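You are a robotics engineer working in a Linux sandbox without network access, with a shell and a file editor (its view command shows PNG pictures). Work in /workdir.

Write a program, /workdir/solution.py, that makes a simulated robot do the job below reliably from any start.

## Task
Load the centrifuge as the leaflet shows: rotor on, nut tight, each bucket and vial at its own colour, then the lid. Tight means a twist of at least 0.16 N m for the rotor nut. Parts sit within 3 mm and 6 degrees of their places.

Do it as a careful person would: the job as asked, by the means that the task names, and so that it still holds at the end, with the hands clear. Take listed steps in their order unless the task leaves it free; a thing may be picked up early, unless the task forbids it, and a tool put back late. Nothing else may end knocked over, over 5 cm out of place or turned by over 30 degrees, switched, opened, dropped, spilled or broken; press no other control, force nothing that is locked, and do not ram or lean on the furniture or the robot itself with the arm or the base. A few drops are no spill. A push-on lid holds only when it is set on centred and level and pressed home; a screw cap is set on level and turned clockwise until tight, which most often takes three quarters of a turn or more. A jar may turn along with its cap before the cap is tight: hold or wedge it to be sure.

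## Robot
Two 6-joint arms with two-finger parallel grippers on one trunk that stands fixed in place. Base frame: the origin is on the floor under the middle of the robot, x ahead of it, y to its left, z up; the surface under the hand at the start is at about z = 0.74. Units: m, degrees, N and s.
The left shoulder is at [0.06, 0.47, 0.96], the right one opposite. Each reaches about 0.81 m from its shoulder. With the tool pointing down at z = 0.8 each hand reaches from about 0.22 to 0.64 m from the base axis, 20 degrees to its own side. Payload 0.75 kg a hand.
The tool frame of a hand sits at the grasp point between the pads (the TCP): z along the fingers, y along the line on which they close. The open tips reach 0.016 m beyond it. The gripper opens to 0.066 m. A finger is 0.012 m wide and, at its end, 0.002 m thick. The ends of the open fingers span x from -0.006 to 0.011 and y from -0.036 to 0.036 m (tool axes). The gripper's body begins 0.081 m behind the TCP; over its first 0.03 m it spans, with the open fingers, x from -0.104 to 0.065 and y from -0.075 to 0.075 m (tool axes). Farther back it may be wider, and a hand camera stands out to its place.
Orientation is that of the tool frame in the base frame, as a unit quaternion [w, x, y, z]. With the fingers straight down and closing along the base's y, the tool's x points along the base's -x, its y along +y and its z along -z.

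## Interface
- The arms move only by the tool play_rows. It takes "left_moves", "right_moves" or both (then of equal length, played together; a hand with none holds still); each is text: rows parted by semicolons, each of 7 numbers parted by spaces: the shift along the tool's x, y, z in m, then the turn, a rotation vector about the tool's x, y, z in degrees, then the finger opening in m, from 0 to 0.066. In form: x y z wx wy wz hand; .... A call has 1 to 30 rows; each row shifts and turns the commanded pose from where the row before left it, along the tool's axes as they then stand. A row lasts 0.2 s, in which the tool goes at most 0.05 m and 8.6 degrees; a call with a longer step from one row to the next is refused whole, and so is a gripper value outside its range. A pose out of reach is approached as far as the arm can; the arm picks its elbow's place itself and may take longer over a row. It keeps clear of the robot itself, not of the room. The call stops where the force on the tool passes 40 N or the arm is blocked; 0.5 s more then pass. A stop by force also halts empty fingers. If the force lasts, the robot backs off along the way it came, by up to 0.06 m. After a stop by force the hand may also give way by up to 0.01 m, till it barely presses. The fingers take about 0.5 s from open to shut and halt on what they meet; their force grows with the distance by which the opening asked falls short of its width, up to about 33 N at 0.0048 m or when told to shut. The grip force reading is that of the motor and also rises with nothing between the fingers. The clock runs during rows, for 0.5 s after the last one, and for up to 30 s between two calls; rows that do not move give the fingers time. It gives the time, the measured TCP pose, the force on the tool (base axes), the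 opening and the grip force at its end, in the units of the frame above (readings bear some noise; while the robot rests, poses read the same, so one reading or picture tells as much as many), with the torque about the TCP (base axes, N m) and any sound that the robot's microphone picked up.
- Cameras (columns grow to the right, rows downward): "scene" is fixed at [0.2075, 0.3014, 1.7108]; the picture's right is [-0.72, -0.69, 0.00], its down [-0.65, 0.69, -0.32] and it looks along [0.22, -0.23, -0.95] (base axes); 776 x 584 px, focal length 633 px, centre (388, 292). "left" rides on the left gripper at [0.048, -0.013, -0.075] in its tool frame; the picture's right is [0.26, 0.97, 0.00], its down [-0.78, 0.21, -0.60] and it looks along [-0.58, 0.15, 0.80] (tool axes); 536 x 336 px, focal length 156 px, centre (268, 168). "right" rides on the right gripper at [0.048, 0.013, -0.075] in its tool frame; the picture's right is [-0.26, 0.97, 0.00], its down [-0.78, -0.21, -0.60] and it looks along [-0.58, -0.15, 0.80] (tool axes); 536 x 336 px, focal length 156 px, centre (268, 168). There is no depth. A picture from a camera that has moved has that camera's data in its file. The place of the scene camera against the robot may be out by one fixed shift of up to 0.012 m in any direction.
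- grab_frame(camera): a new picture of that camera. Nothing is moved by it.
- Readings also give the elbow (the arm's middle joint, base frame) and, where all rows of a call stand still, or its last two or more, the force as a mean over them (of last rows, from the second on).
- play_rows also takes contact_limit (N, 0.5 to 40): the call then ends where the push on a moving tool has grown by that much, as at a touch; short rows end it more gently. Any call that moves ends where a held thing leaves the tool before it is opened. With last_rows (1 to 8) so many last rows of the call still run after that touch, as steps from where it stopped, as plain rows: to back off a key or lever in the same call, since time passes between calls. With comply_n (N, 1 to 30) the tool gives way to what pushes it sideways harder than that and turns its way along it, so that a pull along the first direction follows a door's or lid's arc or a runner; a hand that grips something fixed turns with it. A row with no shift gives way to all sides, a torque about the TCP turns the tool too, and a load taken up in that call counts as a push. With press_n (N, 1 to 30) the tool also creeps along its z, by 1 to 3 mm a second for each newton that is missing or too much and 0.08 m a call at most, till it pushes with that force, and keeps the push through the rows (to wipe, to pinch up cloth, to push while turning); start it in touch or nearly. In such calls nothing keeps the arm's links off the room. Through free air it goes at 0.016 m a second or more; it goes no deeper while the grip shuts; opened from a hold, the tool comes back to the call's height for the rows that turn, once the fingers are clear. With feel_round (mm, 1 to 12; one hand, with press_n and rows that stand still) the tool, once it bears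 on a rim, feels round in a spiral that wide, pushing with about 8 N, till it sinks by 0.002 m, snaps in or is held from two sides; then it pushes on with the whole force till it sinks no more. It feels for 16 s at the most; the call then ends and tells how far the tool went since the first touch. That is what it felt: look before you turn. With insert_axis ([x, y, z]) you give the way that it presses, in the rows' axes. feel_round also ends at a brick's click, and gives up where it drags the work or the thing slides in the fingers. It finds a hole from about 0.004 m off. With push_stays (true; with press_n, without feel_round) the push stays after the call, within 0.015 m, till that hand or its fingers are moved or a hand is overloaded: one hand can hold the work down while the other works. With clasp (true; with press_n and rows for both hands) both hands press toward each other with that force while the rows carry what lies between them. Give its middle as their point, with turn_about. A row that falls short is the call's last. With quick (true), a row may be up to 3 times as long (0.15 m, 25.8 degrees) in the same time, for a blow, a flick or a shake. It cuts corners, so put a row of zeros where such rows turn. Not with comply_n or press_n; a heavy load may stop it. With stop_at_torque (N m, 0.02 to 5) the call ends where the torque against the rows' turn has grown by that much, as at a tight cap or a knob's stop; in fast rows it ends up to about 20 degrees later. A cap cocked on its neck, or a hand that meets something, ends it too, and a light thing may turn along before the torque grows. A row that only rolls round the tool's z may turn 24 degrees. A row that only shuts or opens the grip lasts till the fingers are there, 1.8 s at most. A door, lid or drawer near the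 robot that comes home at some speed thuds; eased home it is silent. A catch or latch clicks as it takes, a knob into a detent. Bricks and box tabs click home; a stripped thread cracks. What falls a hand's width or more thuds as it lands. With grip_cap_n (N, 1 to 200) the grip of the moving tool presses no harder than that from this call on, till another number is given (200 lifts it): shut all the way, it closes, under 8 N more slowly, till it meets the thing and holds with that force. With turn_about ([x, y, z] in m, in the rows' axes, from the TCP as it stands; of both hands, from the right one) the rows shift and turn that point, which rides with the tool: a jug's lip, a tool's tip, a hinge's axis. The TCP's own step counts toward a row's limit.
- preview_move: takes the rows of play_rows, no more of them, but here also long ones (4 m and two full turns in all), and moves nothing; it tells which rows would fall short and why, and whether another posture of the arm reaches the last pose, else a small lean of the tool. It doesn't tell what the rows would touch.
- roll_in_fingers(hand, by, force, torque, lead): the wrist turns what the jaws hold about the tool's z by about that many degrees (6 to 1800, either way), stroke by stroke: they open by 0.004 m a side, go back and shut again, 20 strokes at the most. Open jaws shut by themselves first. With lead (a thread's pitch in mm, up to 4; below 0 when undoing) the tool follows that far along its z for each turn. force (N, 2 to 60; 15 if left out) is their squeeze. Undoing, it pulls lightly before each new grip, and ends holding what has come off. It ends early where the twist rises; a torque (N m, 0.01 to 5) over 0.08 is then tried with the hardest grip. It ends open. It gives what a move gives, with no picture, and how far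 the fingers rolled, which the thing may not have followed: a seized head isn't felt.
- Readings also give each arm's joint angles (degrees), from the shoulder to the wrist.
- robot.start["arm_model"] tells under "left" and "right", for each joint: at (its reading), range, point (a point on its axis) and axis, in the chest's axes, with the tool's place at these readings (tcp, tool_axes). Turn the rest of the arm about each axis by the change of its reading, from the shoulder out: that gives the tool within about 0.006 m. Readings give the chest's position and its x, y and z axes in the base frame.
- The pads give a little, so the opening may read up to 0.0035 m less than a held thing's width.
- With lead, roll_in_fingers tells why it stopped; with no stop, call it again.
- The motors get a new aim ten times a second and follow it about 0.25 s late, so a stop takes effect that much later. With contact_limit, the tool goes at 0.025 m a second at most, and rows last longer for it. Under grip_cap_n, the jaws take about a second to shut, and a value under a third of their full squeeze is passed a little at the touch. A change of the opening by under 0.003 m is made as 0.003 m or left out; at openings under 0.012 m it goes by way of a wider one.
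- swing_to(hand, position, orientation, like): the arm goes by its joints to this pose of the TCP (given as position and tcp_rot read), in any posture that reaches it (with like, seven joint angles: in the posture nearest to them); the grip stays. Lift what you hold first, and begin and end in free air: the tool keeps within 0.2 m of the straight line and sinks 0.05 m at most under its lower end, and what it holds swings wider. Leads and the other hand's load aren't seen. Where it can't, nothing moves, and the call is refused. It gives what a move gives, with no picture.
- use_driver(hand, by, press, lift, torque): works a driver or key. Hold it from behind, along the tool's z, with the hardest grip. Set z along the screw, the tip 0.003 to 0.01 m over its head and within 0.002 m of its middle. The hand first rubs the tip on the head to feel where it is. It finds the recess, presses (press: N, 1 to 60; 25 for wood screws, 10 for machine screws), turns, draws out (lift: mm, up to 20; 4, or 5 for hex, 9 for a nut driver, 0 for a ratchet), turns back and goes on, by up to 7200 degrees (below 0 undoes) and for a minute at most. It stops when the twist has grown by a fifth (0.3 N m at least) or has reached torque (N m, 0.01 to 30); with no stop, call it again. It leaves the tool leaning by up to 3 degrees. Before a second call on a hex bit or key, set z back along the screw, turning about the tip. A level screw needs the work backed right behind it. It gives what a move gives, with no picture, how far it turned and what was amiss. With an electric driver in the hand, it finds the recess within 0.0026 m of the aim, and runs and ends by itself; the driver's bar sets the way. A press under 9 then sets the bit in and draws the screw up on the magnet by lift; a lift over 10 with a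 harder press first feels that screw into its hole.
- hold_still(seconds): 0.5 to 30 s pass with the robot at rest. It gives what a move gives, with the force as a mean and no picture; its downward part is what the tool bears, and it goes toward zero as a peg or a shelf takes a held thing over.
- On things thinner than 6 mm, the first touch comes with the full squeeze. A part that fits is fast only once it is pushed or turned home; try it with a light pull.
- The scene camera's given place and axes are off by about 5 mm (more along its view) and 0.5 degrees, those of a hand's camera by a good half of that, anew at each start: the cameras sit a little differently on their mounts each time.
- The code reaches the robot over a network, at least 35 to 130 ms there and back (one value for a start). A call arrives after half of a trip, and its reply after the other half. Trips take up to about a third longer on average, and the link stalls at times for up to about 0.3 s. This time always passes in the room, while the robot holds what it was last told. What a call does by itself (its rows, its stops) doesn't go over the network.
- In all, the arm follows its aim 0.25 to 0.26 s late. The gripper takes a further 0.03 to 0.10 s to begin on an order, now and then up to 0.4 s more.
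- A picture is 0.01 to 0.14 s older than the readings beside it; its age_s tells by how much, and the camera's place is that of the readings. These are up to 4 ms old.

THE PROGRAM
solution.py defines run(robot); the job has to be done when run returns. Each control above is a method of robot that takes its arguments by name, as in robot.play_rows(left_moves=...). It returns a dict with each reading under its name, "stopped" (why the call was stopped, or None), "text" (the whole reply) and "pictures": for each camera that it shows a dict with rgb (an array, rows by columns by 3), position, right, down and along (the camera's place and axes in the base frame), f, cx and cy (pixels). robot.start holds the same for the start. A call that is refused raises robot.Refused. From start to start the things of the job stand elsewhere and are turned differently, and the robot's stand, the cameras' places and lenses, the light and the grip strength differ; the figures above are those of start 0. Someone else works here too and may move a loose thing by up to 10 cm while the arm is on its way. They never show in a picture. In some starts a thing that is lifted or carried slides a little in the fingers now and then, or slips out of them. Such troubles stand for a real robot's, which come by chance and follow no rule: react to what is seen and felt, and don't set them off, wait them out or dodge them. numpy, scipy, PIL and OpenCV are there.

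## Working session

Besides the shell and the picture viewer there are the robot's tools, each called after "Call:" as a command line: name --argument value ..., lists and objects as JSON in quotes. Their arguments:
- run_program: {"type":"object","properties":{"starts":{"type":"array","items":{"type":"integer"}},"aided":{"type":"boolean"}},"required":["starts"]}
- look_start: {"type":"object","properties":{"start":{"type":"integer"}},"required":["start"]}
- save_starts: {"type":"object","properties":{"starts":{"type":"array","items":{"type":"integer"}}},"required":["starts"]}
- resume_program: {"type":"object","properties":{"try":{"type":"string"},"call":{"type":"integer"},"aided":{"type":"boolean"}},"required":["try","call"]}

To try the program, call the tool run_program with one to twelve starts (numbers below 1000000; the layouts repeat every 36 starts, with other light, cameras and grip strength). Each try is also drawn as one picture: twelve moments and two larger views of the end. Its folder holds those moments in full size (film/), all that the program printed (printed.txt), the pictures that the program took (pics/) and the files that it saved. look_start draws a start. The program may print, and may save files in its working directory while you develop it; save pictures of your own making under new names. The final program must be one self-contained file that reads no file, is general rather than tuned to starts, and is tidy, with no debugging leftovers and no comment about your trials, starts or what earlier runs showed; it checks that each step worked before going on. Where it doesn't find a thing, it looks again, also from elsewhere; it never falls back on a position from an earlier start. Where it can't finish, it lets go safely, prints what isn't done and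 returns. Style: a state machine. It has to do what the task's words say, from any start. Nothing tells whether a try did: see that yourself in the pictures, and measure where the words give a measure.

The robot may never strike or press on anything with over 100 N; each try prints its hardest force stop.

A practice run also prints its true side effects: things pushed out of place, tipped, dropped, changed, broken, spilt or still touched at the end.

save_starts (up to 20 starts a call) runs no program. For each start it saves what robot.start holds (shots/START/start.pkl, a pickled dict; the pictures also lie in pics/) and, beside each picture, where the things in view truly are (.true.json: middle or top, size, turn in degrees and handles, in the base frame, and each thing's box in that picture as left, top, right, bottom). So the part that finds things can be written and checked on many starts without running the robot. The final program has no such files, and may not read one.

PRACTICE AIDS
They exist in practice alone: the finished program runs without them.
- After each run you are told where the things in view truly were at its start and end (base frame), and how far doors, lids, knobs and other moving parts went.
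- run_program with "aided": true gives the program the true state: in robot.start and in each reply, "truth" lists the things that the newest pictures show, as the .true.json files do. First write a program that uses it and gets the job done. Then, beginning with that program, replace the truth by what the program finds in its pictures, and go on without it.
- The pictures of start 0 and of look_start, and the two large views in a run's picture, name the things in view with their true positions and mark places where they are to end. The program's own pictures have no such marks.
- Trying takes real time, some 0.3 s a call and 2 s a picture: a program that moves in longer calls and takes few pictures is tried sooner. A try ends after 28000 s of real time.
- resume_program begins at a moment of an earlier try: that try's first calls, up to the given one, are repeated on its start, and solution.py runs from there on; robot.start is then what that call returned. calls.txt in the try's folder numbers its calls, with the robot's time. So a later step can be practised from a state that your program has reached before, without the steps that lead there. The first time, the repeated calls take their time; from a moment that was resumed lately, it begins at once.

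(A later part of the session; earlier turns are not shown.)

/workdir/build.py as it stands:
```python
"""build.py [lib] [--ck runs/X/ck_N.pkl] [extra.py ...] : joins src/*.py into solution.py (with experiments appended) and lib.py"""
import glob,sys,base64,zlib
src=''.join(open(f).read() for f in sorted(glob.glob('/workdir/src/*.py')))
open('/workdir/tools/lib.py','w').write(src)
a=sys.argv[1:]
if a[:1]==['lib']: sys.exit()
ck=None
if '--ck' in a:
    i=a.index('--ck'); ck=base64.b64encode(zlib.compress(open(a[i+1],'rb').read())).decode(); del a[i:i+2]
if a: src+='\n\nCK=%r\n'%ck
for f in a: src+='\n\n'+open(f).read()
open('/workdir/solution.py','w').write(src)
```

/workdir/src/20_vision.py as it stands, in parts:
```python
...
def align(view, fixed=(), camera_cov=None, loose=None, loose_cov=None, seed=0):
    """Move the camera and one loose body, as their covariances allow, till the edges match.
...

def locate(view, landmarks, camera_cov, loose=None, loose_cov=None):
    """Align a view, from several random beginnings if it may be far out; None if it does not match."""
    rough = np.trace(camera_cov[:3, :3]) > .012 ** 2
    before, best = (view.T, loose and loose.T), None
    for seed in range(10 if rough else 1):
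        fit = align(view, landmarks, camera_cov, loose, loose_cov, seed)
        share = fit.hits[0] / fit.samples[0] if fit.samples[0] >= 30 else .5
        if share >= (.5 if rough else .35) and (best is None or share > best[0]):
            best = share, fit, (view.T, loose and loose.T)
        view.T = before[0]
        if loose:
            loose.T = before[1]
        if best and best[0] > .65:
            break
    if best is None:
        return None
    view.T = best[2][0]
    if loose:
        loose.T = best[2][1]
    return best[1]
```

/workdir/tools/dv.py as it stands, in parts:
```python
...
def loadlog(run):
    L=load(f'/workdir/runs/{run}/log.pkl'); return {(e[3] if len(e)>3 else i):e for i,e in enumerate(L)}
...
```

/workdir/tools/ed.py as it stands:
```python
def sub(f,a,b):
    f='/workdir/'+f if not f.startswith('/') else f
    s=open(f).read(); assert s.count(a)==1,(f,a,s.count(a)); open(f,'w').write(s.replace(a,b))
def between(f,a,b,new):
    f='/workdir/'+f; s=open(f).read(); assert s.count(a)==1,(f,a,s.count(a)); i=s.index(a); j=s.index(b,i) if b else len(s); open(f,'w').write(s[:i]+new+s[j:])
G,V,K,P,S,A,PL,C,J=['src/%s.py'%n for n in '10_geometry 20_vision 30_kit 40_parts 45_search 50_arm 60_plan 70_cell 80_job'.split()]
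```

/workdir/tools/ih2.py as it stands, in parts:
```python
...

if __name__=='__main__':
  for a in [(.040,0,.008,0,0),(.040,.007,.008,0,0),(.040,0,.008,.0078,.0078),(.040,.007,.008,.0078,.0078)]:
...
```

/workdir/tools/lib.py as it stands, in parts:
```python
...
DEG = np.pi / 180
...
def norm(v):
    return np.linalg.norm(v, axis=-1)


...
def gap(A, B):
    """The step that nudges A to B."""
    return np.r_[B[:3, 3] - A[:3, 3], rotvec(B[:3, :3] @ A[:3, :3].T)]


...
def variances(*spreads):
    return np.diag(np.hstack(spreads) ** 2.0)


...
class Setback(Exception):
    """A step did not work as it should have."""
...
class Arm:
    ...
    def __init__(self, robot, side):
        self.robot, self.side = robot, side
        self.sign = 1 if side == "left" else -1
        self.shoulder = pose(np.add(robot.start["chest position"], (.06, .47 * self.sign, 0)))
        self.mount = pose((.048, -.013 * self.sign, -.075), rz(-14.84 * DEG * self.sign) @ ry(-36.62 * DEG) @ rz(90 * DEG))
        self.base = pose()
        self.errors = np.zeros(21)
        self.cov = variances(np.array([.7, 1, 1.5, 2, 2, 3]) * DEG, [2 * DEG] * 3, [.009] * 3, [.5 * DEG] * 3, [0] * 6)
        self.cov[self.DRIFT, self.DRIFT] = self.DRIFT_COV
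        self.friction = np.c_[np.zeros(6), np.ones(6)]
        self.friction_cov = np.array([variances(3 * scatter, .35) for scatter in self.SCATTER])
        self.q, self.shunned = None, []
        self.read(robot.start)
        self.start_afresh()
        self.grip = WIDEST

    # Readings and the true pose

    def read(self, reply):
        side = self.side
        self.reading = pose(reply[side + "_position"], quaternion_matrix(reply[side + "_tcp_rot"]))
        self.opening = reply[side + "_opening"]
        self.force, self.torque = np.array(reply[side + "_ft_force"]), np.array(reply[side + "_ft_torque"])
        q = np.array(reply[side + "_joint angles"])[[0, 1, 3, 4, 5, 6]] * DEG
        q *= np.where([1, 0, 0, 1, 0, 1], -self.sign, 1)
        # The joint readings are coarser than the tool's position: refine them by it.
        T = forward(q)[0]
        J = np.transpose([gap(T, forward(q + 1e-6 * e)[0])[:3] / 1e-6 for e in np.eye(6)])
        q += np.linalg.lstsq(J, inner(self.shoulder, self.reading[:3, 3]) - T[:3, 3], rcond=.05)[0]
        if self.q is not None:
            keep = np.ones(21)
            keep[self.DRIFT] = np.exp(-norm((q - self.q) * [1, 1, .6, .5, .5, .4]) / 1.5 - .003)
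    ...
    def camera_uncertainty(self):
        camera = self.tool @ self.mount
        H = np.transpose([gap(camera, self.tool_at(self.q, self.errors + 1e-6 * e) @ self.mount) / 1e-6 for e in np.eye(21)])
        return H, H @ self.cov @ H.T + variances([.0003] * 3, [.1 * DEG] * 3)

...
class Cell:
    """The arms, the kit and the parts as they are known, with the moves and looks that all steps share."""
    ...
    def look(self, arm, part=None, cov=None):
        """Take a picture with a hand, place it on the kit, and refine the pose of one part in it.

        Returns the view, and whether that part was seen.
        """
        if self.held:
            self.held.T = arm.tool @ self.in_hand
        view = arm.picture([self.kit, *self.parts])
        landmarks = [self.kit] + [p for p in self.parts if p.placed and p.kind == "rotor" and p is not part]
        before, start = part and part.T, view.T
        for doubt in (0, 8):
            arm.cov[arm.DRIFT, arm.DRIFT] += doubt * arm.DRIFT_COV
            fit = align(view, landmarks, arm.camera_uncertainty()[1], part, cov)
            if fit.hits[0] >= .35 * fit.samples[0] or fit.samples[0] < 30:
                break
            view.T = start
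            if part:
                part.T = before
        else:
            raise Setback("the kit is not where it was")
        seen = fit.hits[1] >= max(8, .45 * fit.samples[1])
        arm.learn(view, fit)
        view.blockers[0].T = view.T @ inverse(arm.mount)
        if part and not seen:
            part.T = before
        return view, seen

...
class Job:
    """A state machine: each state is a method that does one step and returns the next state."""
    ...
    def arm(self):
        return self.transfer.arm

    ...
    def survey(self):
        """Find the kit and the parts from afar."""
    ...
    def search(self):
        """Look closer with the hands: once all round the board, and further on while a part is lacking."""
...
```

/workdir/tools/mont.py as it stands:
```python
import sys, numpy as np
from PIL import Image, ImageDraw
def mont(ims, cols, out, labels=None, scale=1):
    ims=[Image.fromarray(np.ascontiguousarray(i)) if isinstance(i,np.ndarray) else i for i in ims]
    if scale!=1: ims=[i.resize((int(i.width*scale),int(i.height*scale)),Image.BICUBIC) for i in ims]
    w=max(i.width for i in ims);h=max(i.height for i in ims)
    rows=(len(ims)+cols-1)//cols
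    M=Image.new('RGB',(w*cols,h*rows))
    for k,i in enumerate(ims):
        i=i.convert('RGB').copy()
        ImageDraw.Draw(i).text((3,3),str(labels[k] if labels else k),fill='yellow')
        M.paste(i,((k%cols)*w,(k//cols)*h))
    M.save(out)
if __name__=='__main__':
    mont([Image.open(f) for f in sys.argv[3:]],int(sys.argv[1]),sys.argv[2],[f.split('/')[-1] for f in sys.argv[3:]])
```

```bash
cd /workdir/tools && cat > e1.py <<'EOF'
from ed import *
between(V,'def locate(',None,'''def locate(view, landmarks, camera_cov, loose=None, loose_cov=None):
    """Align a view, from several random beginnings if it may be far out; None if it does not match."""
    moved = [view, *([loose] if loose else [])]
    first, best = [thing.T for thing in moved], (0, None, [thing.T for thing in moved])
    for seed in range(12 if np.trace(camera_cov[:3, :3]) > .008 ** 2 else 1):
        fit = align(view, landmarks, camera_cov, loose, loose_cov, seed)
        share = fit.hits[0] / fit.samples[0] if fit.samples[0] >= 30 else .35
        if share >= (.35 if norm(fit.step[:3]) < .007 else .5) and share > best[0]:
            best = share, fit, [thing.T for thing in moved]
        for thing, T in zip(moved, first):
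            thing.T = T
        if best[0] > .7:
            break
    for thing, T in zip(moved, best[2]):
        thing.T = T
    return best[1]
''')
between(C,'        before, start = part and part.T, view.T','        seen = fit.hits[1]','''        before = part and part.T
        for doubt in (0, 8):
            arm.cov[arm.DRIFT, arm.DRIFT] += doubt * arm.DRIFT_COV
            fit = locate(view, landmarks, arm.camera_uncertainty()[1], part, cov)
            if fit:
                break
        else:
            arm.doubt()
            raise Setback("the kit is not where it was")
''')
sub(A,'''        self.errors = np.zeros(21)
        self.cov = variances(np.array([.7, 1, 1.5, 2, 2, 3]) * DEG, [2 * DEG] * 3, [.009] * 3, [.5 * DEG] * 3, [0] * 6)
        self.cov[self.DRIFT, self.DRIFT] = self.DRIFT_COV
''','''        self.errors, self.cov = np.zeros(21), None
        self.doubt()
''')
sub(A,'''    # Readings and the true pose

''','''    # Readings and the true pose

    def doubt(self):
        """Trust the errors learned so far no more than a first guess."""
        self.cov = variances(np.array([.7, 1, 1.5, 2, 2, 3]) * DEG, [2 * DEG] * 3, (.012, .012, .007), [.5 * DEG] * 3, [0] * 6)
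        self.cov[self.DRIFT, self.DRIFT] = self.DRIFT_COV

''')
EOF
python e1.py; cd .. ; python build.py lib; cd tools; cat > first.py <<'EOF'
from dv import *
import glob
class Replay:
    class Refused(Exception): pass
    def __init__(s,run):
        s.L=loadlog(run); s.start=s.L[0][2]; s.n=0
    def __getattr__(s,name):
        def call(**k):
            s.n+=1; e=s.L[s.n]
            if e[0]!=name: raise KeyboardInterrupt((s.n,name,e[0]))
            return e[2]
        return call
if __name__=='__main__':
  _a=lib.align; F=[]
  def al(*a,**k):
    f=_a(*a,**k); F.append(f); return f
  lib.align=al
  _l=lib.Cell.look
  def look(c,a,*r):
    del F[:]; t0=time.time(); T0=a.tool
    try: return _l(c,a,*r)
    finally: print('  ',a.side,['%d/%d'%(f.hits[0],f.samples[0]) for f in F],'%.1fs'%(time.time()-t0),gap(T0,a.tool)[:3]*1000)
  lib.Cell.look=look
  for run in sys.argv[1:]:
    print(run); j=Job(Replay(run))
    try: j.survey(); j.search()
    except BaseException as e: print('  exc',repr(e))
EOF
python first.py 026_start207 026_start193 026_start191 026_start181
```

```text
026_start207
   left ['36/115', '0/0', '40/100', '41/104', '37/101', '32/114', '36/94', '88/116'] 0.4s [13.93 34.19  3.17]
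   left ['130/135'] 0.1s [  0.16 -10.48  -0.15]
   right [] 0.0s [0. 0. 0.]
  exc KeyboardInterrupt((12, 'grab_frame', 'play_rows'))
026_start193
   left ['116/119'] 0.1s [ 4.28  7.21 -0.49]
   left ['115/123'] 0.1s [ 0.04 -0.88 -0.57]
   right ['92/138', '96/121'] 0.1s [8.65 8.05 2.59]
   right ['171/233'] 0.1s [-0.82 -0.65 -1.76]
026_start191
   left ['117/143'] 0.1s [-6.73  5.92  0.79]
   left ['112/127'] 0.1s [ 0.88  0.98 -0.34]
   right ['64/82'] 0.1s [-0.77 12.02  2.65]
   right ['149/183'] 0.1s [-4.58  1.1  -6.15]
026_start181
   left ['98/104'] 0.1s [-4.37  3.51  2.61]
   left ['91/125'] 0.1s [-3.61  1.6  -0.08]
   right ['99/122'] 0.1s [-11.21   7.02   1.9 ]
   right ['149/178'] 0.1s [-0.36 -4.3  -2.6 ]
```

```bash
cd /workdir/tools && sed -i 's/for seed in range(12 if/for seed in range(30 if/' ../src/20_vision.py && for r in $(ls ../runs | grep -E "^02[56]"); do python sum.py $r | grep -E '^[0-9]+ rotor [LR]' | cut -c1-330 | sed "s/^/$r /"; done; sed -n '/== insert/,/SETBACK/p' ../runs/026_start195/trace.txt | head -90
```

```text
025_start144 14 rotor R15/6.2 STAGE
025_start144 35 rotor L15/0.8 (0.4 -0.6 12) (0.4 -0.5 0)
025_start146 17 rotor R30/3.3 slid[ 2.4 0.1 -2. ][-1.1 7.9 -1.7] (0.2 1.0 22) (-0.0 1.0 22) slid[ 3.3 0.1 -3.9][-0.6 13.5 -0.1] (1.3 0.8 22) slid[ 1.3 -0.1 -2.3][0.1 6.5 0.1] (0.4 0.3 21) (0.3 0.5 12) (0.8 0.8 3)
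025_start147 14 rotor R23/6.1 STAGE
025_start147 34 rotor L7/0.4 !!46: the left arm was stopped in row 8 (left hand): the held thing left th
025_start147 55 rotor L15/0.5 (-0.5 0.3 10) (-0.3 -0.4 1)
025_start149 14 rotor R30/5.2 (-0.4 -0.2 9) (0.1 0.6 6) !!38: the right arm was stopped in row 6 (right hand): the force on the too
025_start152 14 rotor R15/0.4 slid[0.4 0.1 1.4][-0.8 -0.2 -2.9] slid[ 2. -0.2 -0.8][ 0. 6.5 -1.9] (-0.3 -0.2 14) (0.2 -0.1 -0)
025_start163 14 rotor R7/0.2 slid[ 1.2 -0.1 -0.7][0.4 3.1 0.4] (-0.6 -0.6 13) (-0.4 -0.6 2)
025_start173 14 rotor R7/0.2 (0.6 0.1 12) (0.5 -0.1 2)
025_start178 14 rotor R30/3.0  - [rotor[ 89 -200 12] t0 d0] + [rotor[ 63 -184 12] t0 d1062]
025_start178 16 rotor R30/3.0 slid[1.4 0.1 2.5][-2.1 -0.5 -3.3] (-0.9 -0.1 13) (-0.6 -0.0 1)
026_start181 14 rotor R23/7.4 STAGE slid[-9.9 -0.1 1.4][ 0.9 -30.4 2.8]  [('right hand out of reach, approached as far as the arm can', 'row 4 (row 4: j !!29: the right arm could not reach its aim
026_start181 44 rotor L23/1.7 slid[ 1.1 0.1 -0.5][-0.4 3.5 0.7] (0.0 -0.4 21) (-0.7 0.1 12) (-0.7 0.1 1)
026_start189 14 rotor R23/9.8 STAGE
026_start189 37 rotor L30/3.9 slid[ 1.1 -0. -1. ][0.4 3.8 0.7] (0.4 -1.1 22) slid[ 1.3 0. -1. ][0.5 4.7 1.2] (-1.0 0.2 15) slid[ 1.2 0. -1.2][1. 5.3 1.2] (0.3 -1.2 23) slid[ 1.5 -0.1 -1.9][1.5 7.3 1.3] (0.3 -0.7 22) (0.1 -0.4 11) (0.3 -0.6 2)
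026_start190 14 rotor R30/2.4 (-0.2 0.2 11) (-0.0 0.6 1)
026_start191 14 rotor R23/5.6 STAGE
026_start191 34 rotor L7/0.1 (-0.0 -0.5 12) (0.0 -0.5 1)
026_start193 14 rotor R15/6.1 STAGE
026_start193 35 rotor L15/0.7 (0.1 -0.1 10) (-0.3 0.1 -0)
026_start194 14 rotor R30/3.6  - [rotor[ 110 -204 12] t0 d0] + []
026_start194 22 rotor R30/3.4 (-0.6 0.0 13) (-0.6 -0.0 2)
026_start195 14 rotor R30/3.5 (0.4 1.0 22) slid[ 1.5 0. -1.1][-0.5 4.8 -1.4] slid[ 2.3 0.1 -2.5][-1.7 9.7 -1.4] (-0.9 -0.3 18) (0.1 1.2 22) slid[ 0.6 0. -0.8][0.1 2.9 0.3] slid[ 1.1 0.1 -1.9][0.2 6.3 0.3] (0.6 0.8 22) slid[-0.5 -0.1 0.9][-0.2 -2.8 -0.3] slid[ 0.8 0. -1.6][0.3 5.2 0.5] (-2.1 1.8 24) slid[ 0.5 -0.1 -1.2][0.2 4.2 0.1] (-1.0 1.9
026_start199 14 rotor R7/0.2 (-0.5 -0.4 8) (-0.0 0.0 0)
026_start204 14 rotor R38/5.0  - [rotor[ 137 -202 12] t0 d0] + []
026_start204 22 rotor R38/5.1 slid[ 2.2 0.2 -2.6][ 2.2 10.3 3.1] (-0.8 0.0 20) !!44: the right arm was stopped in row 2 (right hand): the force on the too
026_start204 58 rotor L15/1.2 (0.2 0.3 9) (-0.2 -0.5 -0)
026_start206 14 rotor R23/6.9 STAGE
026_start206 34 rotor L15/1.1 (0.0 0.1 13) (0.2 0.3 1)
026_start214 14 rotor R30/3.3 slid[ 1.6 -0.2 -1.3][-0.1 5.3 -0.9] (0.4 0.5 20) (-0.5 0.1 12) (-0.0 0.2 1)
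 25 == insert t41 
 27   look 178/219 d[-0.5  1.1  0.8]0.1
 27     held 362/400 350/400[0.1 0.1 0. ][-0.  -0.  -0.1] off[-2.1  2.1 51.1]t0.5
 28   move err [ 0.5 -2.5 -7.4] 0.5 F [6.7 7.5 0.9] tq0.03 op31.1
 29   look 190/254 d[ 0.2 -0.1 -0.5]0.0
 29     held 361/401 359/400[0.1 0.  0. ][-0. -0. -0.] off[ 0.8 -2.9 29.1]t0.5
 30   move err [ 0.4 -1.4  2.3] 0.2 F [-12.6 -14.5  -3.3] tq0.01 op31.1
 31   move err [0.3 0.2 2.1] 0.3 F [-2.4 -2.8  0. ] tq0.02 op31.1
 32   look 182/254 d[-0.3  0.   0.1]0.1
 32     held 364/401 362/400[0.1 0.  0. ][ 0. -0. -0.] off[ 0.   0.2 26.2]t0.2
 33   STAB err [0.9 2.  9.5] 0.7 F [-1.1 -1.   8.9] tq0.08 op31.1
 34   look 181/257 d[-0.3 -0.   1.3]0.3
 34     held 342/395 334/395[ 1.  -0.1 -0.7][-0.2  3.7 -1.1] off[ 0.4  1.  21.9]t3.1
 35   move err [ 0.7  0.  -0.6] 0.5 F [ 4.7  4.3 -8.1] tq-0.03 op31.1
 36   move err [1.9 0.6 2.6] 0.3 F [15.6 18.6 -3. ] tq0.07 op31.1
 37   look 154/200 d[ 0.4  0.2 -1.4]0.2
 37     held 332/391 335/388[0. 0. 0.][0. 0. 0.] SLID[ 1.5  0.  -1.1][-0.5  4.8 -1.4] off[ 1.8  0.4 38.3]t1.0
 38   move err [ 1.2 -0.   3.3] 0.4 F [15.7 16.5 -5.1] tq0.04 op31.1
 39   move err [ 1.4  0.6 -1. ] 0.4 F [1.3 2.2 1.7] tq0.05 op31.1
 40   look 150/239 d[-0.6  0.3  1.5]0.3
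 40     held 340/388 340/388[ 0.  0. -0.][0. 0. 0.] off[ 0.9  0.8 24.5]t0.3
 41   STAB err [0.9 1.9 6.3] 0.9 F [3.5 4.2 4.8] tq0.03 op31.1
 42   look 154/227 d[-0.1  0.2  0. ]0.1
 42     held 58/388 325/386[0. 0. 0.][0. 0. 0.] SLID[ 2.3  0.1 -2.5][-1.7  9.7 -1.4] off[-0.9 -0.3 18.1]t8.7
 43   move err [-0.5 -0.2 -0.2] 0.2 F [ 1.   1.3 -8.9] tq-0.04 op31.1
 44   move err [ 0.9 -0.3  2.2] 0.2 F [12.4 14.3 -6. ] tq0.00 op31.1
 45   look 82/139 d[-0.3  0.3 -0.2]0.1
 45     held 318/383 321/383[-0.4 -0.   0.5][ 0.3 -1.8  0.1] off[ 0.9  0.4 38.9]t1.6
 46   move err [-0.5 -0.8 -0.5] 0.3 F [-10.7 -11.3  -2.5] tq-0.06 op31.1
 47   move err [0.3 0.9 2.5] 0.5 F [0.1 1.  0.8] tq0.01 op31.1
 48   look 100/164 d[0.  0.  0.2]0.1
 48     held 315/382 320/383[-0.4 -0.   0.5][ 0.3 -1.8  0.1] off[ 0.5  1.1 26.7]t0.5
 49   STAB err [ 0.7  2.  10.9] 1.2 F [-4.6 -5.4 10. ] tq0.02 op31.1
 50   look 98/171 d[-0.  -0.1  0.1]0.1
 50     held 338/390 342/391[ 0.5  0.  -0.7][0.1 2.5 0.2] off[ 0.1  1.2 22.4]t3.2
 51   move err [-0.2 -0.3  0.6] 0.4 F [ 4.3  6.3 -8.4] tq-0.01 op31.1
 52   move err [-0.4  0.3  0.2] 0.1 F [10.5 13.7 -5.1] tq0.11 op31.1
 53   look 71/125 d[ 0.1  0.4 -0.3]0.1
 53     held 337/391 340/391[0. 0. 0.][0. 0. 0.] SLID[ 0.6  0.  -0.8][0.1 2.9 0.3] off[-0.4  0.6 36.9]t0.3
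 54   move err [-0.5 -0.7 -2.7] 0.3 F [2.4 2.8 1.7] tq0.11 op31.1
 55   move err [-0.9  0.  -1.5] 0.2 F [-9.2 -9.8 -0.2] tq0.12 op31.1
 56   look 78/148 d[0.1 0.  0.4]0.1
 56     held 341/391 342/391[0. 0. 0.][-0.  0. -0.] off[-0.9  0.  22.9]t0.3
 57   STAB err [ 0.8  2.4 10.4] 1.2 F [-2.2 -1.7  9. ] tq0.16 op31.1
 58   look 65/123 d[ 0.7 -0.2 -0.4]0.2
 58     held 349/408 351/409[0. 0. 0.][0. 0. 0.] SLID[ 1.1  0.1 -1.9][0.2 6.3 0.3] off[ 0.6  0.8 21.5]t5.2
 59   move err [ -1.2  -1.6 -21.5] 1.7 F [ 12.1  14.  -18.1] tq-0.10 op31.1
 60   move err [ 2.   1.6 13. ] 1.4 F [10.8 10.7 -8.4] tq0.18 op31.1
 61   look 57/118 d[-1.9 -0.6  0.9]0.3
 61     held 342/403 339/401[-0.4 -0.1  0.8][-0.2 -2.8 -0.3] off[ 1.   2.1 50.9]t3.9
 62   move err [-0.1  0.3  1.1] 0.5 F [-5.4 -4.1  0.4] tq0.07 op31.1
 63   move err [0.8 0.4 3.4] 0.4 F [0.4 0.9 1.6] tq0.17 op31.1
 64   look 68/101 d[-1.2  1.3  1.4]0.4
 64     held 346/403 346/402[0. 0. 0.][0. 0. 0.] SLID[-0.5 -0.1  0.9][-0.2 -2.8 -0.3] off[-0.4  1.9 28.8]t0.3
 65   STAB err [-1.1  2.6 12.5] 1.1 F [-7.9 -8.2 10.5] tq0.10 op31.1
 66   look 68/104 d[-0.1  0.2  0.1]0.1
 66     held 120/388 348/416[0. 0. 0.][0. 0. 0.] SLID[ 0.8  0.  -1.6][0.3 5.2 0.5] off[-2.1  1.8 24.1]t4.3
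 67   move err [ 0.  -1.3  2.1] 0.3 F [ 0.3  0.4 -9. ] tq-0.14 op31.1
 68   move err [-0.1 -0.4 -1. ] 0.1 F [1.2 0.8 1. ] tq0.17 op31.1
 69   look 64/111 d[ 1.1 -1.2 -0.5]0.3
 69     held 348/416 349/416[-0.  -0.  -0.1][-0.1  0.1 -0. ] off[ 1.  -1.7 35.5]t0.4
 70   move err [ 1.2 -1.2 -0.5] 0.6 F [0.7 0.7 1.3] tq0.23 op31.1
 71   move err [ 0.1 -0.3 -0.4] 0.2 F [-3.6 -3.9  4.5] tq-0.14 op31.1
 72   look 62/101 d[-1.1  1.7  0.9]0.4
 72     held 346/416 347/416[-0.1  0.  -0.1][-0.1  0.1 -0. ] off[-1.1  1.5 24.6]t0.4
 73   STAB err [-0.5  2.4 12.8] 1.0 F [-5.7 -5.5  9.8] tq0.20 op31.1
 74   look 64/102 d[-0.1  0.2  0.1]0.1
 74     held 112/414 322/431[0. 0. 0.][0. 0. 0.] SLID[ 0.5 -0.1 -1.2][0.2 4.2 0.1] off[-1.   1.9 24.2]t3.2
 75   move err [1.7 1.1 2.8] 0.3 F [ 2.1  3.8 -9.1] tq-0.16 op31.1
 76   move err [1.5 0.5 0.1] 0.3 F [0.1 1.2 1.2] tq0.24 op31.1
 77   look 101/146 d[ 0.6 -1.7 -0.8]0.2
 77     held 327/436 326/437[ 0.1  0.  -0.3][-0.1  0.9 -0. ] off[ 2.1 -1.4 36.4]t0.7
 78   move err [ 0.7 -0.3 -1.1] 0.3 F [ 0.3 -0.1  1.3] tq-0.07 op31.1
 79   move err [ 0.7 -0.8 -0.1] 0.3 F [-1.7 -0.9  1.5] tq-0.16 op31.1
 80   look 72/143 d[ 0.7 -0.3  0. ]0.2
 80     held 326/435 327/435[ 0.   0.  -0.3][-0.   0.9 -0. ] off[ 1.5 -0.9 24. ]t0.4
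 81   STAB err [ 1.5  0.6 11.5] 1.1 F [-5.7 -7.3 10.5] tq-0.06 op31.1
 82   look 77/142 d[ 0.2 -0.1  0. ]0.2
 82     held 198/445 206/446[ 0.2 -0.2 -1.3][-0.   4.1 -0.2] off[ 1.6 -0.1 23. ]t2.2
 83   move err [-1.2 -0.   2.6] 0.5 F [ 1.4  0.4 -7.9] tq0.15 op31.1
 84   move err [ 0.8 -1.  -1.5] 0.6 F [0.4 1.4 1.4] tq-0.06 op31.1
 85   look 96/146 d[-0.5  0.3  0.5]0.3
 85     held 68/444 196/446[0. 0. 0.][0. 0. 0.] SLID[ 0.5 -0.  -1.7][ 0.1  5.1 -0.2] off[-0.  -1.2 35.9]t1.3
 86   move err [ 1.6 -1.1 -0.4] 0.5 F [0.4 2.3 1.8] tq-0.08 op31.1
 87   move err [ 0.4 -0.4  0.2] 0.1 F [-0.6  0.9  1.8] tq-0.12 op31.1
 88   look 66/154 d[-0.1 -0.3 -0.7]0.2
 88     held 203/445 198/445[0. 0. 0.][ 0. -0.  0.] off[ 0.2 -0.7 23.4]t0.3
 89   STAB err [ 0.6  0.5 10.3] 1.0 F [-6.8 -8.1  8.9] tq-0.17 op31.1
 90   look 71/152 d[ 0.1 -0.1  0.2]0.2
 90     held 0/445 157/449[0. 0. 0.][0. 0. 0.] SLID[10.4  0.1  2.1][1.6 6.9 0.9] off[-0.5 -0.9 11.2]t5.9
```

```bash
cd /workdir/tools && cat > held.py <<'EOF'
import sys,re,glob,collections,numpy as np
D=collections.defaultdict(list)
for f in sorted(glob.glob('/workdir/runs/%s*/trace.txt'%sys.argv[1])):
    kind=None
    for l in open(f):
        m=re.match(r' *(\d+) == approach t\d+ (.*?)\[',l)
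        if m: kind=m[2].split()[-1]
        m=re.match(r' *(\d+) +held (\d+)/(\d+) (\d+)/(\d+)',l)
        if m:
            a,b,c,d=map(int,m.groups()[1:]); s=max(a/max(b,1),c/max(d,1)); D[kind].append((s,b,f.split('/')[-2],m[1],'SLID' in l))
for k,v in D.items():
    s=np.array([x[0] for x in v]); n=np.array([x[1] for x in v]); print(k,len(v),np.percentile(s,[0,1,5,25,50]).round(2),np.percentile(n,[0,1,5,50]))
    print('   ',[(round(x[0],2),)+x[1:] for x in sorted(v)[:10] if x[0]<.55])
EOF
python held.py '02[56]'; sed -n '/== insert/,/== survey/p' ../runs/026_start204/trace.txt | head -30
```

```text
rotor 213 [0.13 0.18 0.72 0.82 0.85] [350.  358.  360.6 394. ]
    [(0.13, 440, '026_start195', '112', False), (0.18, 431, '026_start195', '116', False), (0.18, 440, '026_start195', '108', False), (0.18, 462, '026_start195', '96', True), (0.35, 428, '026_start195', '92', True), (0.35, 445, '026_start195', '90', True), (0.44, 444, '026_start195', '85', True), (0.46, 445, '026_start195', '88', False), (0.46, 445, '026_start195', '82', False)]
nut 139 [0.51 0.6  0.77 0.82 0.86] [65.   71.94 81.   86.  ]
    [(0.51, 82, '026_start181', '119', False)]
bucket 581 [0.03 0.55 0.61 0.69 0.76] [ 20.   32.8  80.  129. ]
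    [(0.03, 35, '026_start189', '378', False), (0.49, 93, '026_start189', '478', True), (0.49, 142, '026_start194', '233', False), (0.51, 96, '026_start189', '484', False), (0.51, 101, '026_start189', '481', False)]
vial 372 [0.19 0.32 0.54 0.66 0.72] [ 42.    44.71  51.   100.5 ]
    [(0.19, 92, '025_start163', '358', True), (0.21, 58, '025_start163', '369', False), (0.28, 83, '025_start163', '367', True), (0.3, 98, '025_start163', '365', False), (0.32, 87, '025_start163', '360', False), (0.35, 87, '025_start163', '362', True), (0.44, 64, '025_start146', '581', False), (0.47, 110, '025_start147', '443', False), (0.48, 94, '026_start199', '340', False), (0.48, 110, '025_start147', '441', False)]
lid 75 [0.48 0.5  0.55 0.71 0.79] [126. 126. 130. 132.]
    [(0.48, 137, '025_start149', '554', False), (0.51, 132, '026_start181', '577', False), (0.53, 135, '025_start152', '441', False), (0.54, 141, '025_start149', '565', True)]
 33 == insert t65 
 35   look 121/138 d[-0.8 -0.8  1.7]0.5
 35     held 250/359 255/359[0. 0. 0.][ 0.4 -0.1  0.3] off[-4.6 -0.9 57.3]t0.4
 36   move err [ -1.   -2.3 -11.9] 1.6 F [-6.1 -7.1  0.1] tq-0.03 op31.2
 37   look 126/204 d[-0.2  0.   0.5]0.3
 37     held 253/360 267/359[-0.  0.  0.][ 0.4 -0.   0.3] off[-1.4 -3.  25.5]t1.6
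 38   move err [-0.2  2.  -2.8] 0.2 F [16.4 20.9 -4. ] tq-0.01 op31.2
 39   move err [-0.5  1.2 -1.1] 0.2 F [14.  18.1 -4.2] tq-0.05 op31.2
 40   look 118/184 d[-0.3 -0.2  0.2]0.1
 40     held 252/359 268/359[0. 0. 0.][ 0.4 -0.   0.3] off[-0.7  1.  23.1]t0.1
 41   STAB err [1.1 2.  8.6] 1.4 F [2.7 4.  6.6] tq0.10 op31.1
 42   look 115/174 d[-0.1  0.  -0. ]0.0
 42     held 50/352 291/380[0. 0. 0.][0. 0. 0.] SLID[ 2.2  0.2 -2.6][ 2.2 10.3  3.1] off[-0.8  0.  20.4]t9.0
 43   move err [ -2.2  -0.9 -17. ] 1.4 F [ 11.6  14.  -11.8] tq0.03 op31.0
 44    !! [('stopped', 'stopped in row 2 (right hand): the force on the tool passed its limit at 40 N (the readings are from after the stop); the commanded pose is now the measured one'), ('stopped in row 2 (right hand)', 'the force on the tool passed its limit at 40 N (the readings are from after the stop); 
 44 SETBACK the right arm was stopped in row 2 (right hand): the force on the tool passed its limit at 40 N (the readings are from after the stop); the commanded pose is now the measured one
 44 == recover t79 
 45 == put_aside t80 
 46   move err [-0.5  5.1 26.4] 2.7 F [ 2.8  2.3 -9.1] tq0.00 op31.0
 47   look 77/98 d[-0.4 -0.2 -0.7]0.2
 47     held 156/382 264/363[0. 0. 0.][0. 0. 0.] SLID[-1.5 -0.2  1.8][ 1.  -6.7 -0.2]
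 47 == set_down t82 
 49   look 12/16 d[ 1.  -0.9 -0.8]0.3
 49     held 295/361 299/361[-0.  -0.  -0.1][-0.2 -0.1 -0. ] off[ 1.8 -1.8 32.4]t0.1
 50   move err [0.7 0.  0.7] 0.2 F [-5.8 -9.6  2.6] tq0.21 op31.0
 51   look 27/31 d[ 0.6 -0.1 -0. ]0.1
 51     held 298/361 302/361[-0.  -0.1 -0.1][-0.  -0.1 -0. ] off[ 1.5 -0.2 12.7]t0.2
 52   STAB err [2.2 1.7 3.5] 0.7 F [ -6.4 -12.2   6.3] tq0.10 op31.0
 53   look 23/32 d[-0.   0.1  0.1]0.1
 53     held 298/365 295/364[ 0.1 -0.  -0.2][-0.1  0.5  0.3] off[2.3 1.9 1.7]t0.2
```

```bash
cd /workdir/tools && awk '$1>=345 && $1<=375' ../runs/025_start163/trace.txt | cut -c1-170; echo; awk '$1>=366 && $1<=384' ../runs/026_start189/trace.txt | cut -c1-170
```

```text
345   look 121/149 d[ 0.2 -0.5 -0.4]0.1 vial 66/94 [ 1.6 -2.1  0. ]0.0 z55.0
345 == choose t588 
345 == approach t588 red vial[-65. -83.  85.] t0 d706
345   plan right lean 15 cost 0.3 op32 [37. 40. 69.] 0.003 True
349   look 252/389 d[-0.1  0.5  0.6]0.1
349   stock - [] + []
349 == grasp t603 
350   move err [-0.5 -0.6 -0.7] 0.6 F [0.  0.5 3.9] tq-0.03 op31.5
351   look 227/342 d[-0.2 -0.2  0.1]0.1 vial 54/92 [2.1 2.8 0. ]0.0 z55.0
352   move err [-0.5 -0.7 -1.3] 0.3 F [0.9 0.9 3.3] tq-0.06 op31.5
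353   look 208/322 d[ 0.1  0.2 -0.3]0.0 vial 60/107 [0.5 0.3 0. ]0.0 z55.0
354   move err [ 0.6  0.4 -0.1] 0.2 F [-0.2  0.9 -0.6] tq-0.07 op31.5
356   look 227/316 d[ 0.  -0.4 -0.4]0.1 vial 43/100 [ 0.5 -2.   0. ]0.0 z55.0
357   move err [-0.3 -0.3  1.6] 0.1 F [ 0.5  0.7 -6.6] tq-0.03 op16.5
358   look 250/313 d[ 0.1 -0.3 -0.2]0.1
358     held 10/92 16/86[0. 0. 0.][0. 0. 0.] SLID[-2.3 -0.7  1.8][ 0.6 -3.1 -0.2]
358 == insert t612 
360   look 366/559 d[-0.4 -0.  -0.2]0.2
360     held 28/87 25/96[-0.5 -0.2 -0.1][ 0.  -0.5 -0. ] off[-1.   3.2 73.8]t0.3
361   move err [-0.7  1.3 -1.1] 0.3 F [14.9 15.1  0.6] tq0.00 op16.5
362   look 346/552 d[ 0.1 -0.   0.4]0.1 bucket 49/58 [-3.  -1.1  0. ]0.0 z66.8
362     held 16/87 34/98[0. 0. 0.][0. 0. 0.] SLID[ 5.6 -0.5 -2.6][ 0.4  5.7 -0.1] off[-2.  -2.  61.5]t6.0
363   move err [ 0.5 -0.5 -0.3] 0.2 F [12.9 12.8 -0.2] tq0.01 op16.5
364   move err [-0.3 -0.8 -1.1] 0.1 F [5.4 4.9 0.3] tq0.04 op16.5
365   look 298/493 d[-0.2  0.  -0.2]0.0 bucket 47/57 [-0.2  0.1  0. ]0.0 z66.8
365     held 29/98 30/99[-0.  -0.1 -0. ][-0. -0.  0.] off[-0.2 -1.  46.8]t0.1
366   STAB err [ 1.  -0.6 -0.7] 0.2 F [-0.9 -0.9  1.9] tq-0.01 op16.5
367   look 288/473 d[-0.  -0.1  0.1]0.1
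367     held 17/83 26/92[0. 0. 0.][0. 0. 0.] SLID[ 2.1 -0.7 -1.5][ 0.6  2.5 -0.2] off[-0.7 -3.  35.1]t2.9
368   STAB err [0.2 0.3 2.6] 0.3 F [ 7.3  8.1 -1.2] tq0.07 op16.5
369   look 221/382 d[ 0.2  0.3 -0.2]0.1
369     held 10/58 12/56[-0.1 -0.  -0.2][-0.  0.  0.] off[0.5 0.6 5.6]t0.1
369 == release t625 
371   move err [ 0.4 -0.5  1.8] 0.2 F [ 2.3  3.  -5.6] tq0.00 op24.5
371 == check t628 red vial[34. 40. 99.] t0 d0
372   look 301/478 d[-0.3 -0.2  0.1]0.1 vial 34/56 [0.8 0.6 1.8]0.1 z70.8
372 == choose t628 
372 == approach t628 blue vial[-29. 217.  30.] t0 d1122
372   plan right lean 30 cost 2.9 op32 [-5.5 -1.3 69. ] 0.003 True
374   look 108/109 d[-0.1 -0.3 -0.5]0.2
374   stock - ['lid[101. 203.  27.] t1 d418'] + []
374 == grasp t639 
375   move err [ 0.1 -0.8 -2.8] 0.5 F [0.8 1.  3.7] tq-0.03 op31.5

366   move err [ 0.7 -0.5  4.3] 0.2 F [ 4.8 -7.1 -5.2] tq-0.06 op27.5
367   look 177/211 d[ 0.4  0.1 -0.2]0.0
367     held 90/150 121/152[0. 0. 0.][0. 0. 0.] SLID[ 0.9 -0.1 -1.4][-0.   0.3  0. ]
367 == insert t521 
369   look 230/311 d[ 0.5 -2.1  0.6]0.6
369     held 133/153 137/154[-0.1  0.1  0.1][-0.  -0.2  0. ] off[-0.8 -4.7 70.1]t0.1
370   move err [ 0.  -3.6  5.7] 0.4 F [ 18.  -18.1  -0.6] tq0.08 op27.5
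371   look 91/154 d[ 0.2 -0.1  0. ]0.1 rotor 160/190 [0.1 0.2 0. ]0.1 z94.5
371     held 134/153 136/153[-0.2  0.2  0.1][-0.1 -0.3  0.1] off[ 0.5 -4.2 58.8]t0.5
372   move err [ 0.3 -0.6  3.7] 0.4 F [ 14.9 -15.2  -0.5] tq0.11 op27.5
373   move err [-0.1 -0.1 -3.5] 0.2 F [ 3.1 -2.5  4. ] tq0.08 op27.5
374   look 121/146 d[ 0.   0.5 -0.2]0.2 rotor 174/207 [0.2 0.1 0.1]0.1 z94.6
374     held 88/115 91/115[-0.2  0.1  0.2][-0.1 -0.3  0.1] off[-0.2 -0.  36.3]t0.2
375   STAB err [ 0.7  1.5 -1.7] 0.2 F [ 3.8 -2.4  3.1] tq0.08 op27.5
376   look 206/361 d[ 0.7  0.3 -0.1]0.2
376     held 70/96 73/98[-0.3  0.1  0.2][-0.  -0.5  0. ] off[ 1.2  1.8 25.2]t0.1
377   STAB err [1.6 2.4 0.2] 0.3 F [-10.1  11.9   3.8] tq-0.02 op27.5
378   look 224/378 d[ 1.5  0.  -0.2]0.4
378     held 1/35 0/0[-0.  0. -0.][-0.  0.  0.] off[ 2.7  2.3 13. ]t0.7
378 == release t534 
380   move err [-1.  -0.  -0.4] 0.3 F [ 0.9 -2.1 -4.9] tq-0.10 op35.4
380 == check t537 blue bucket[78.  2. 89.] t0 d904
381   look 201/330 d[ 0.7  0.3 -0. ]0.3 bucket 41/65 [-0.   0.   0.1]0.6 z66.1
381 SETBACK the blue bucket did not stay where it was put
381 == recover t537 
383   move err [-0.4  0.3  0.5] 0.2 F [ 0.7 -0.6 -6.4] tq-0.08 op42.5
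383 == survey t541 
```

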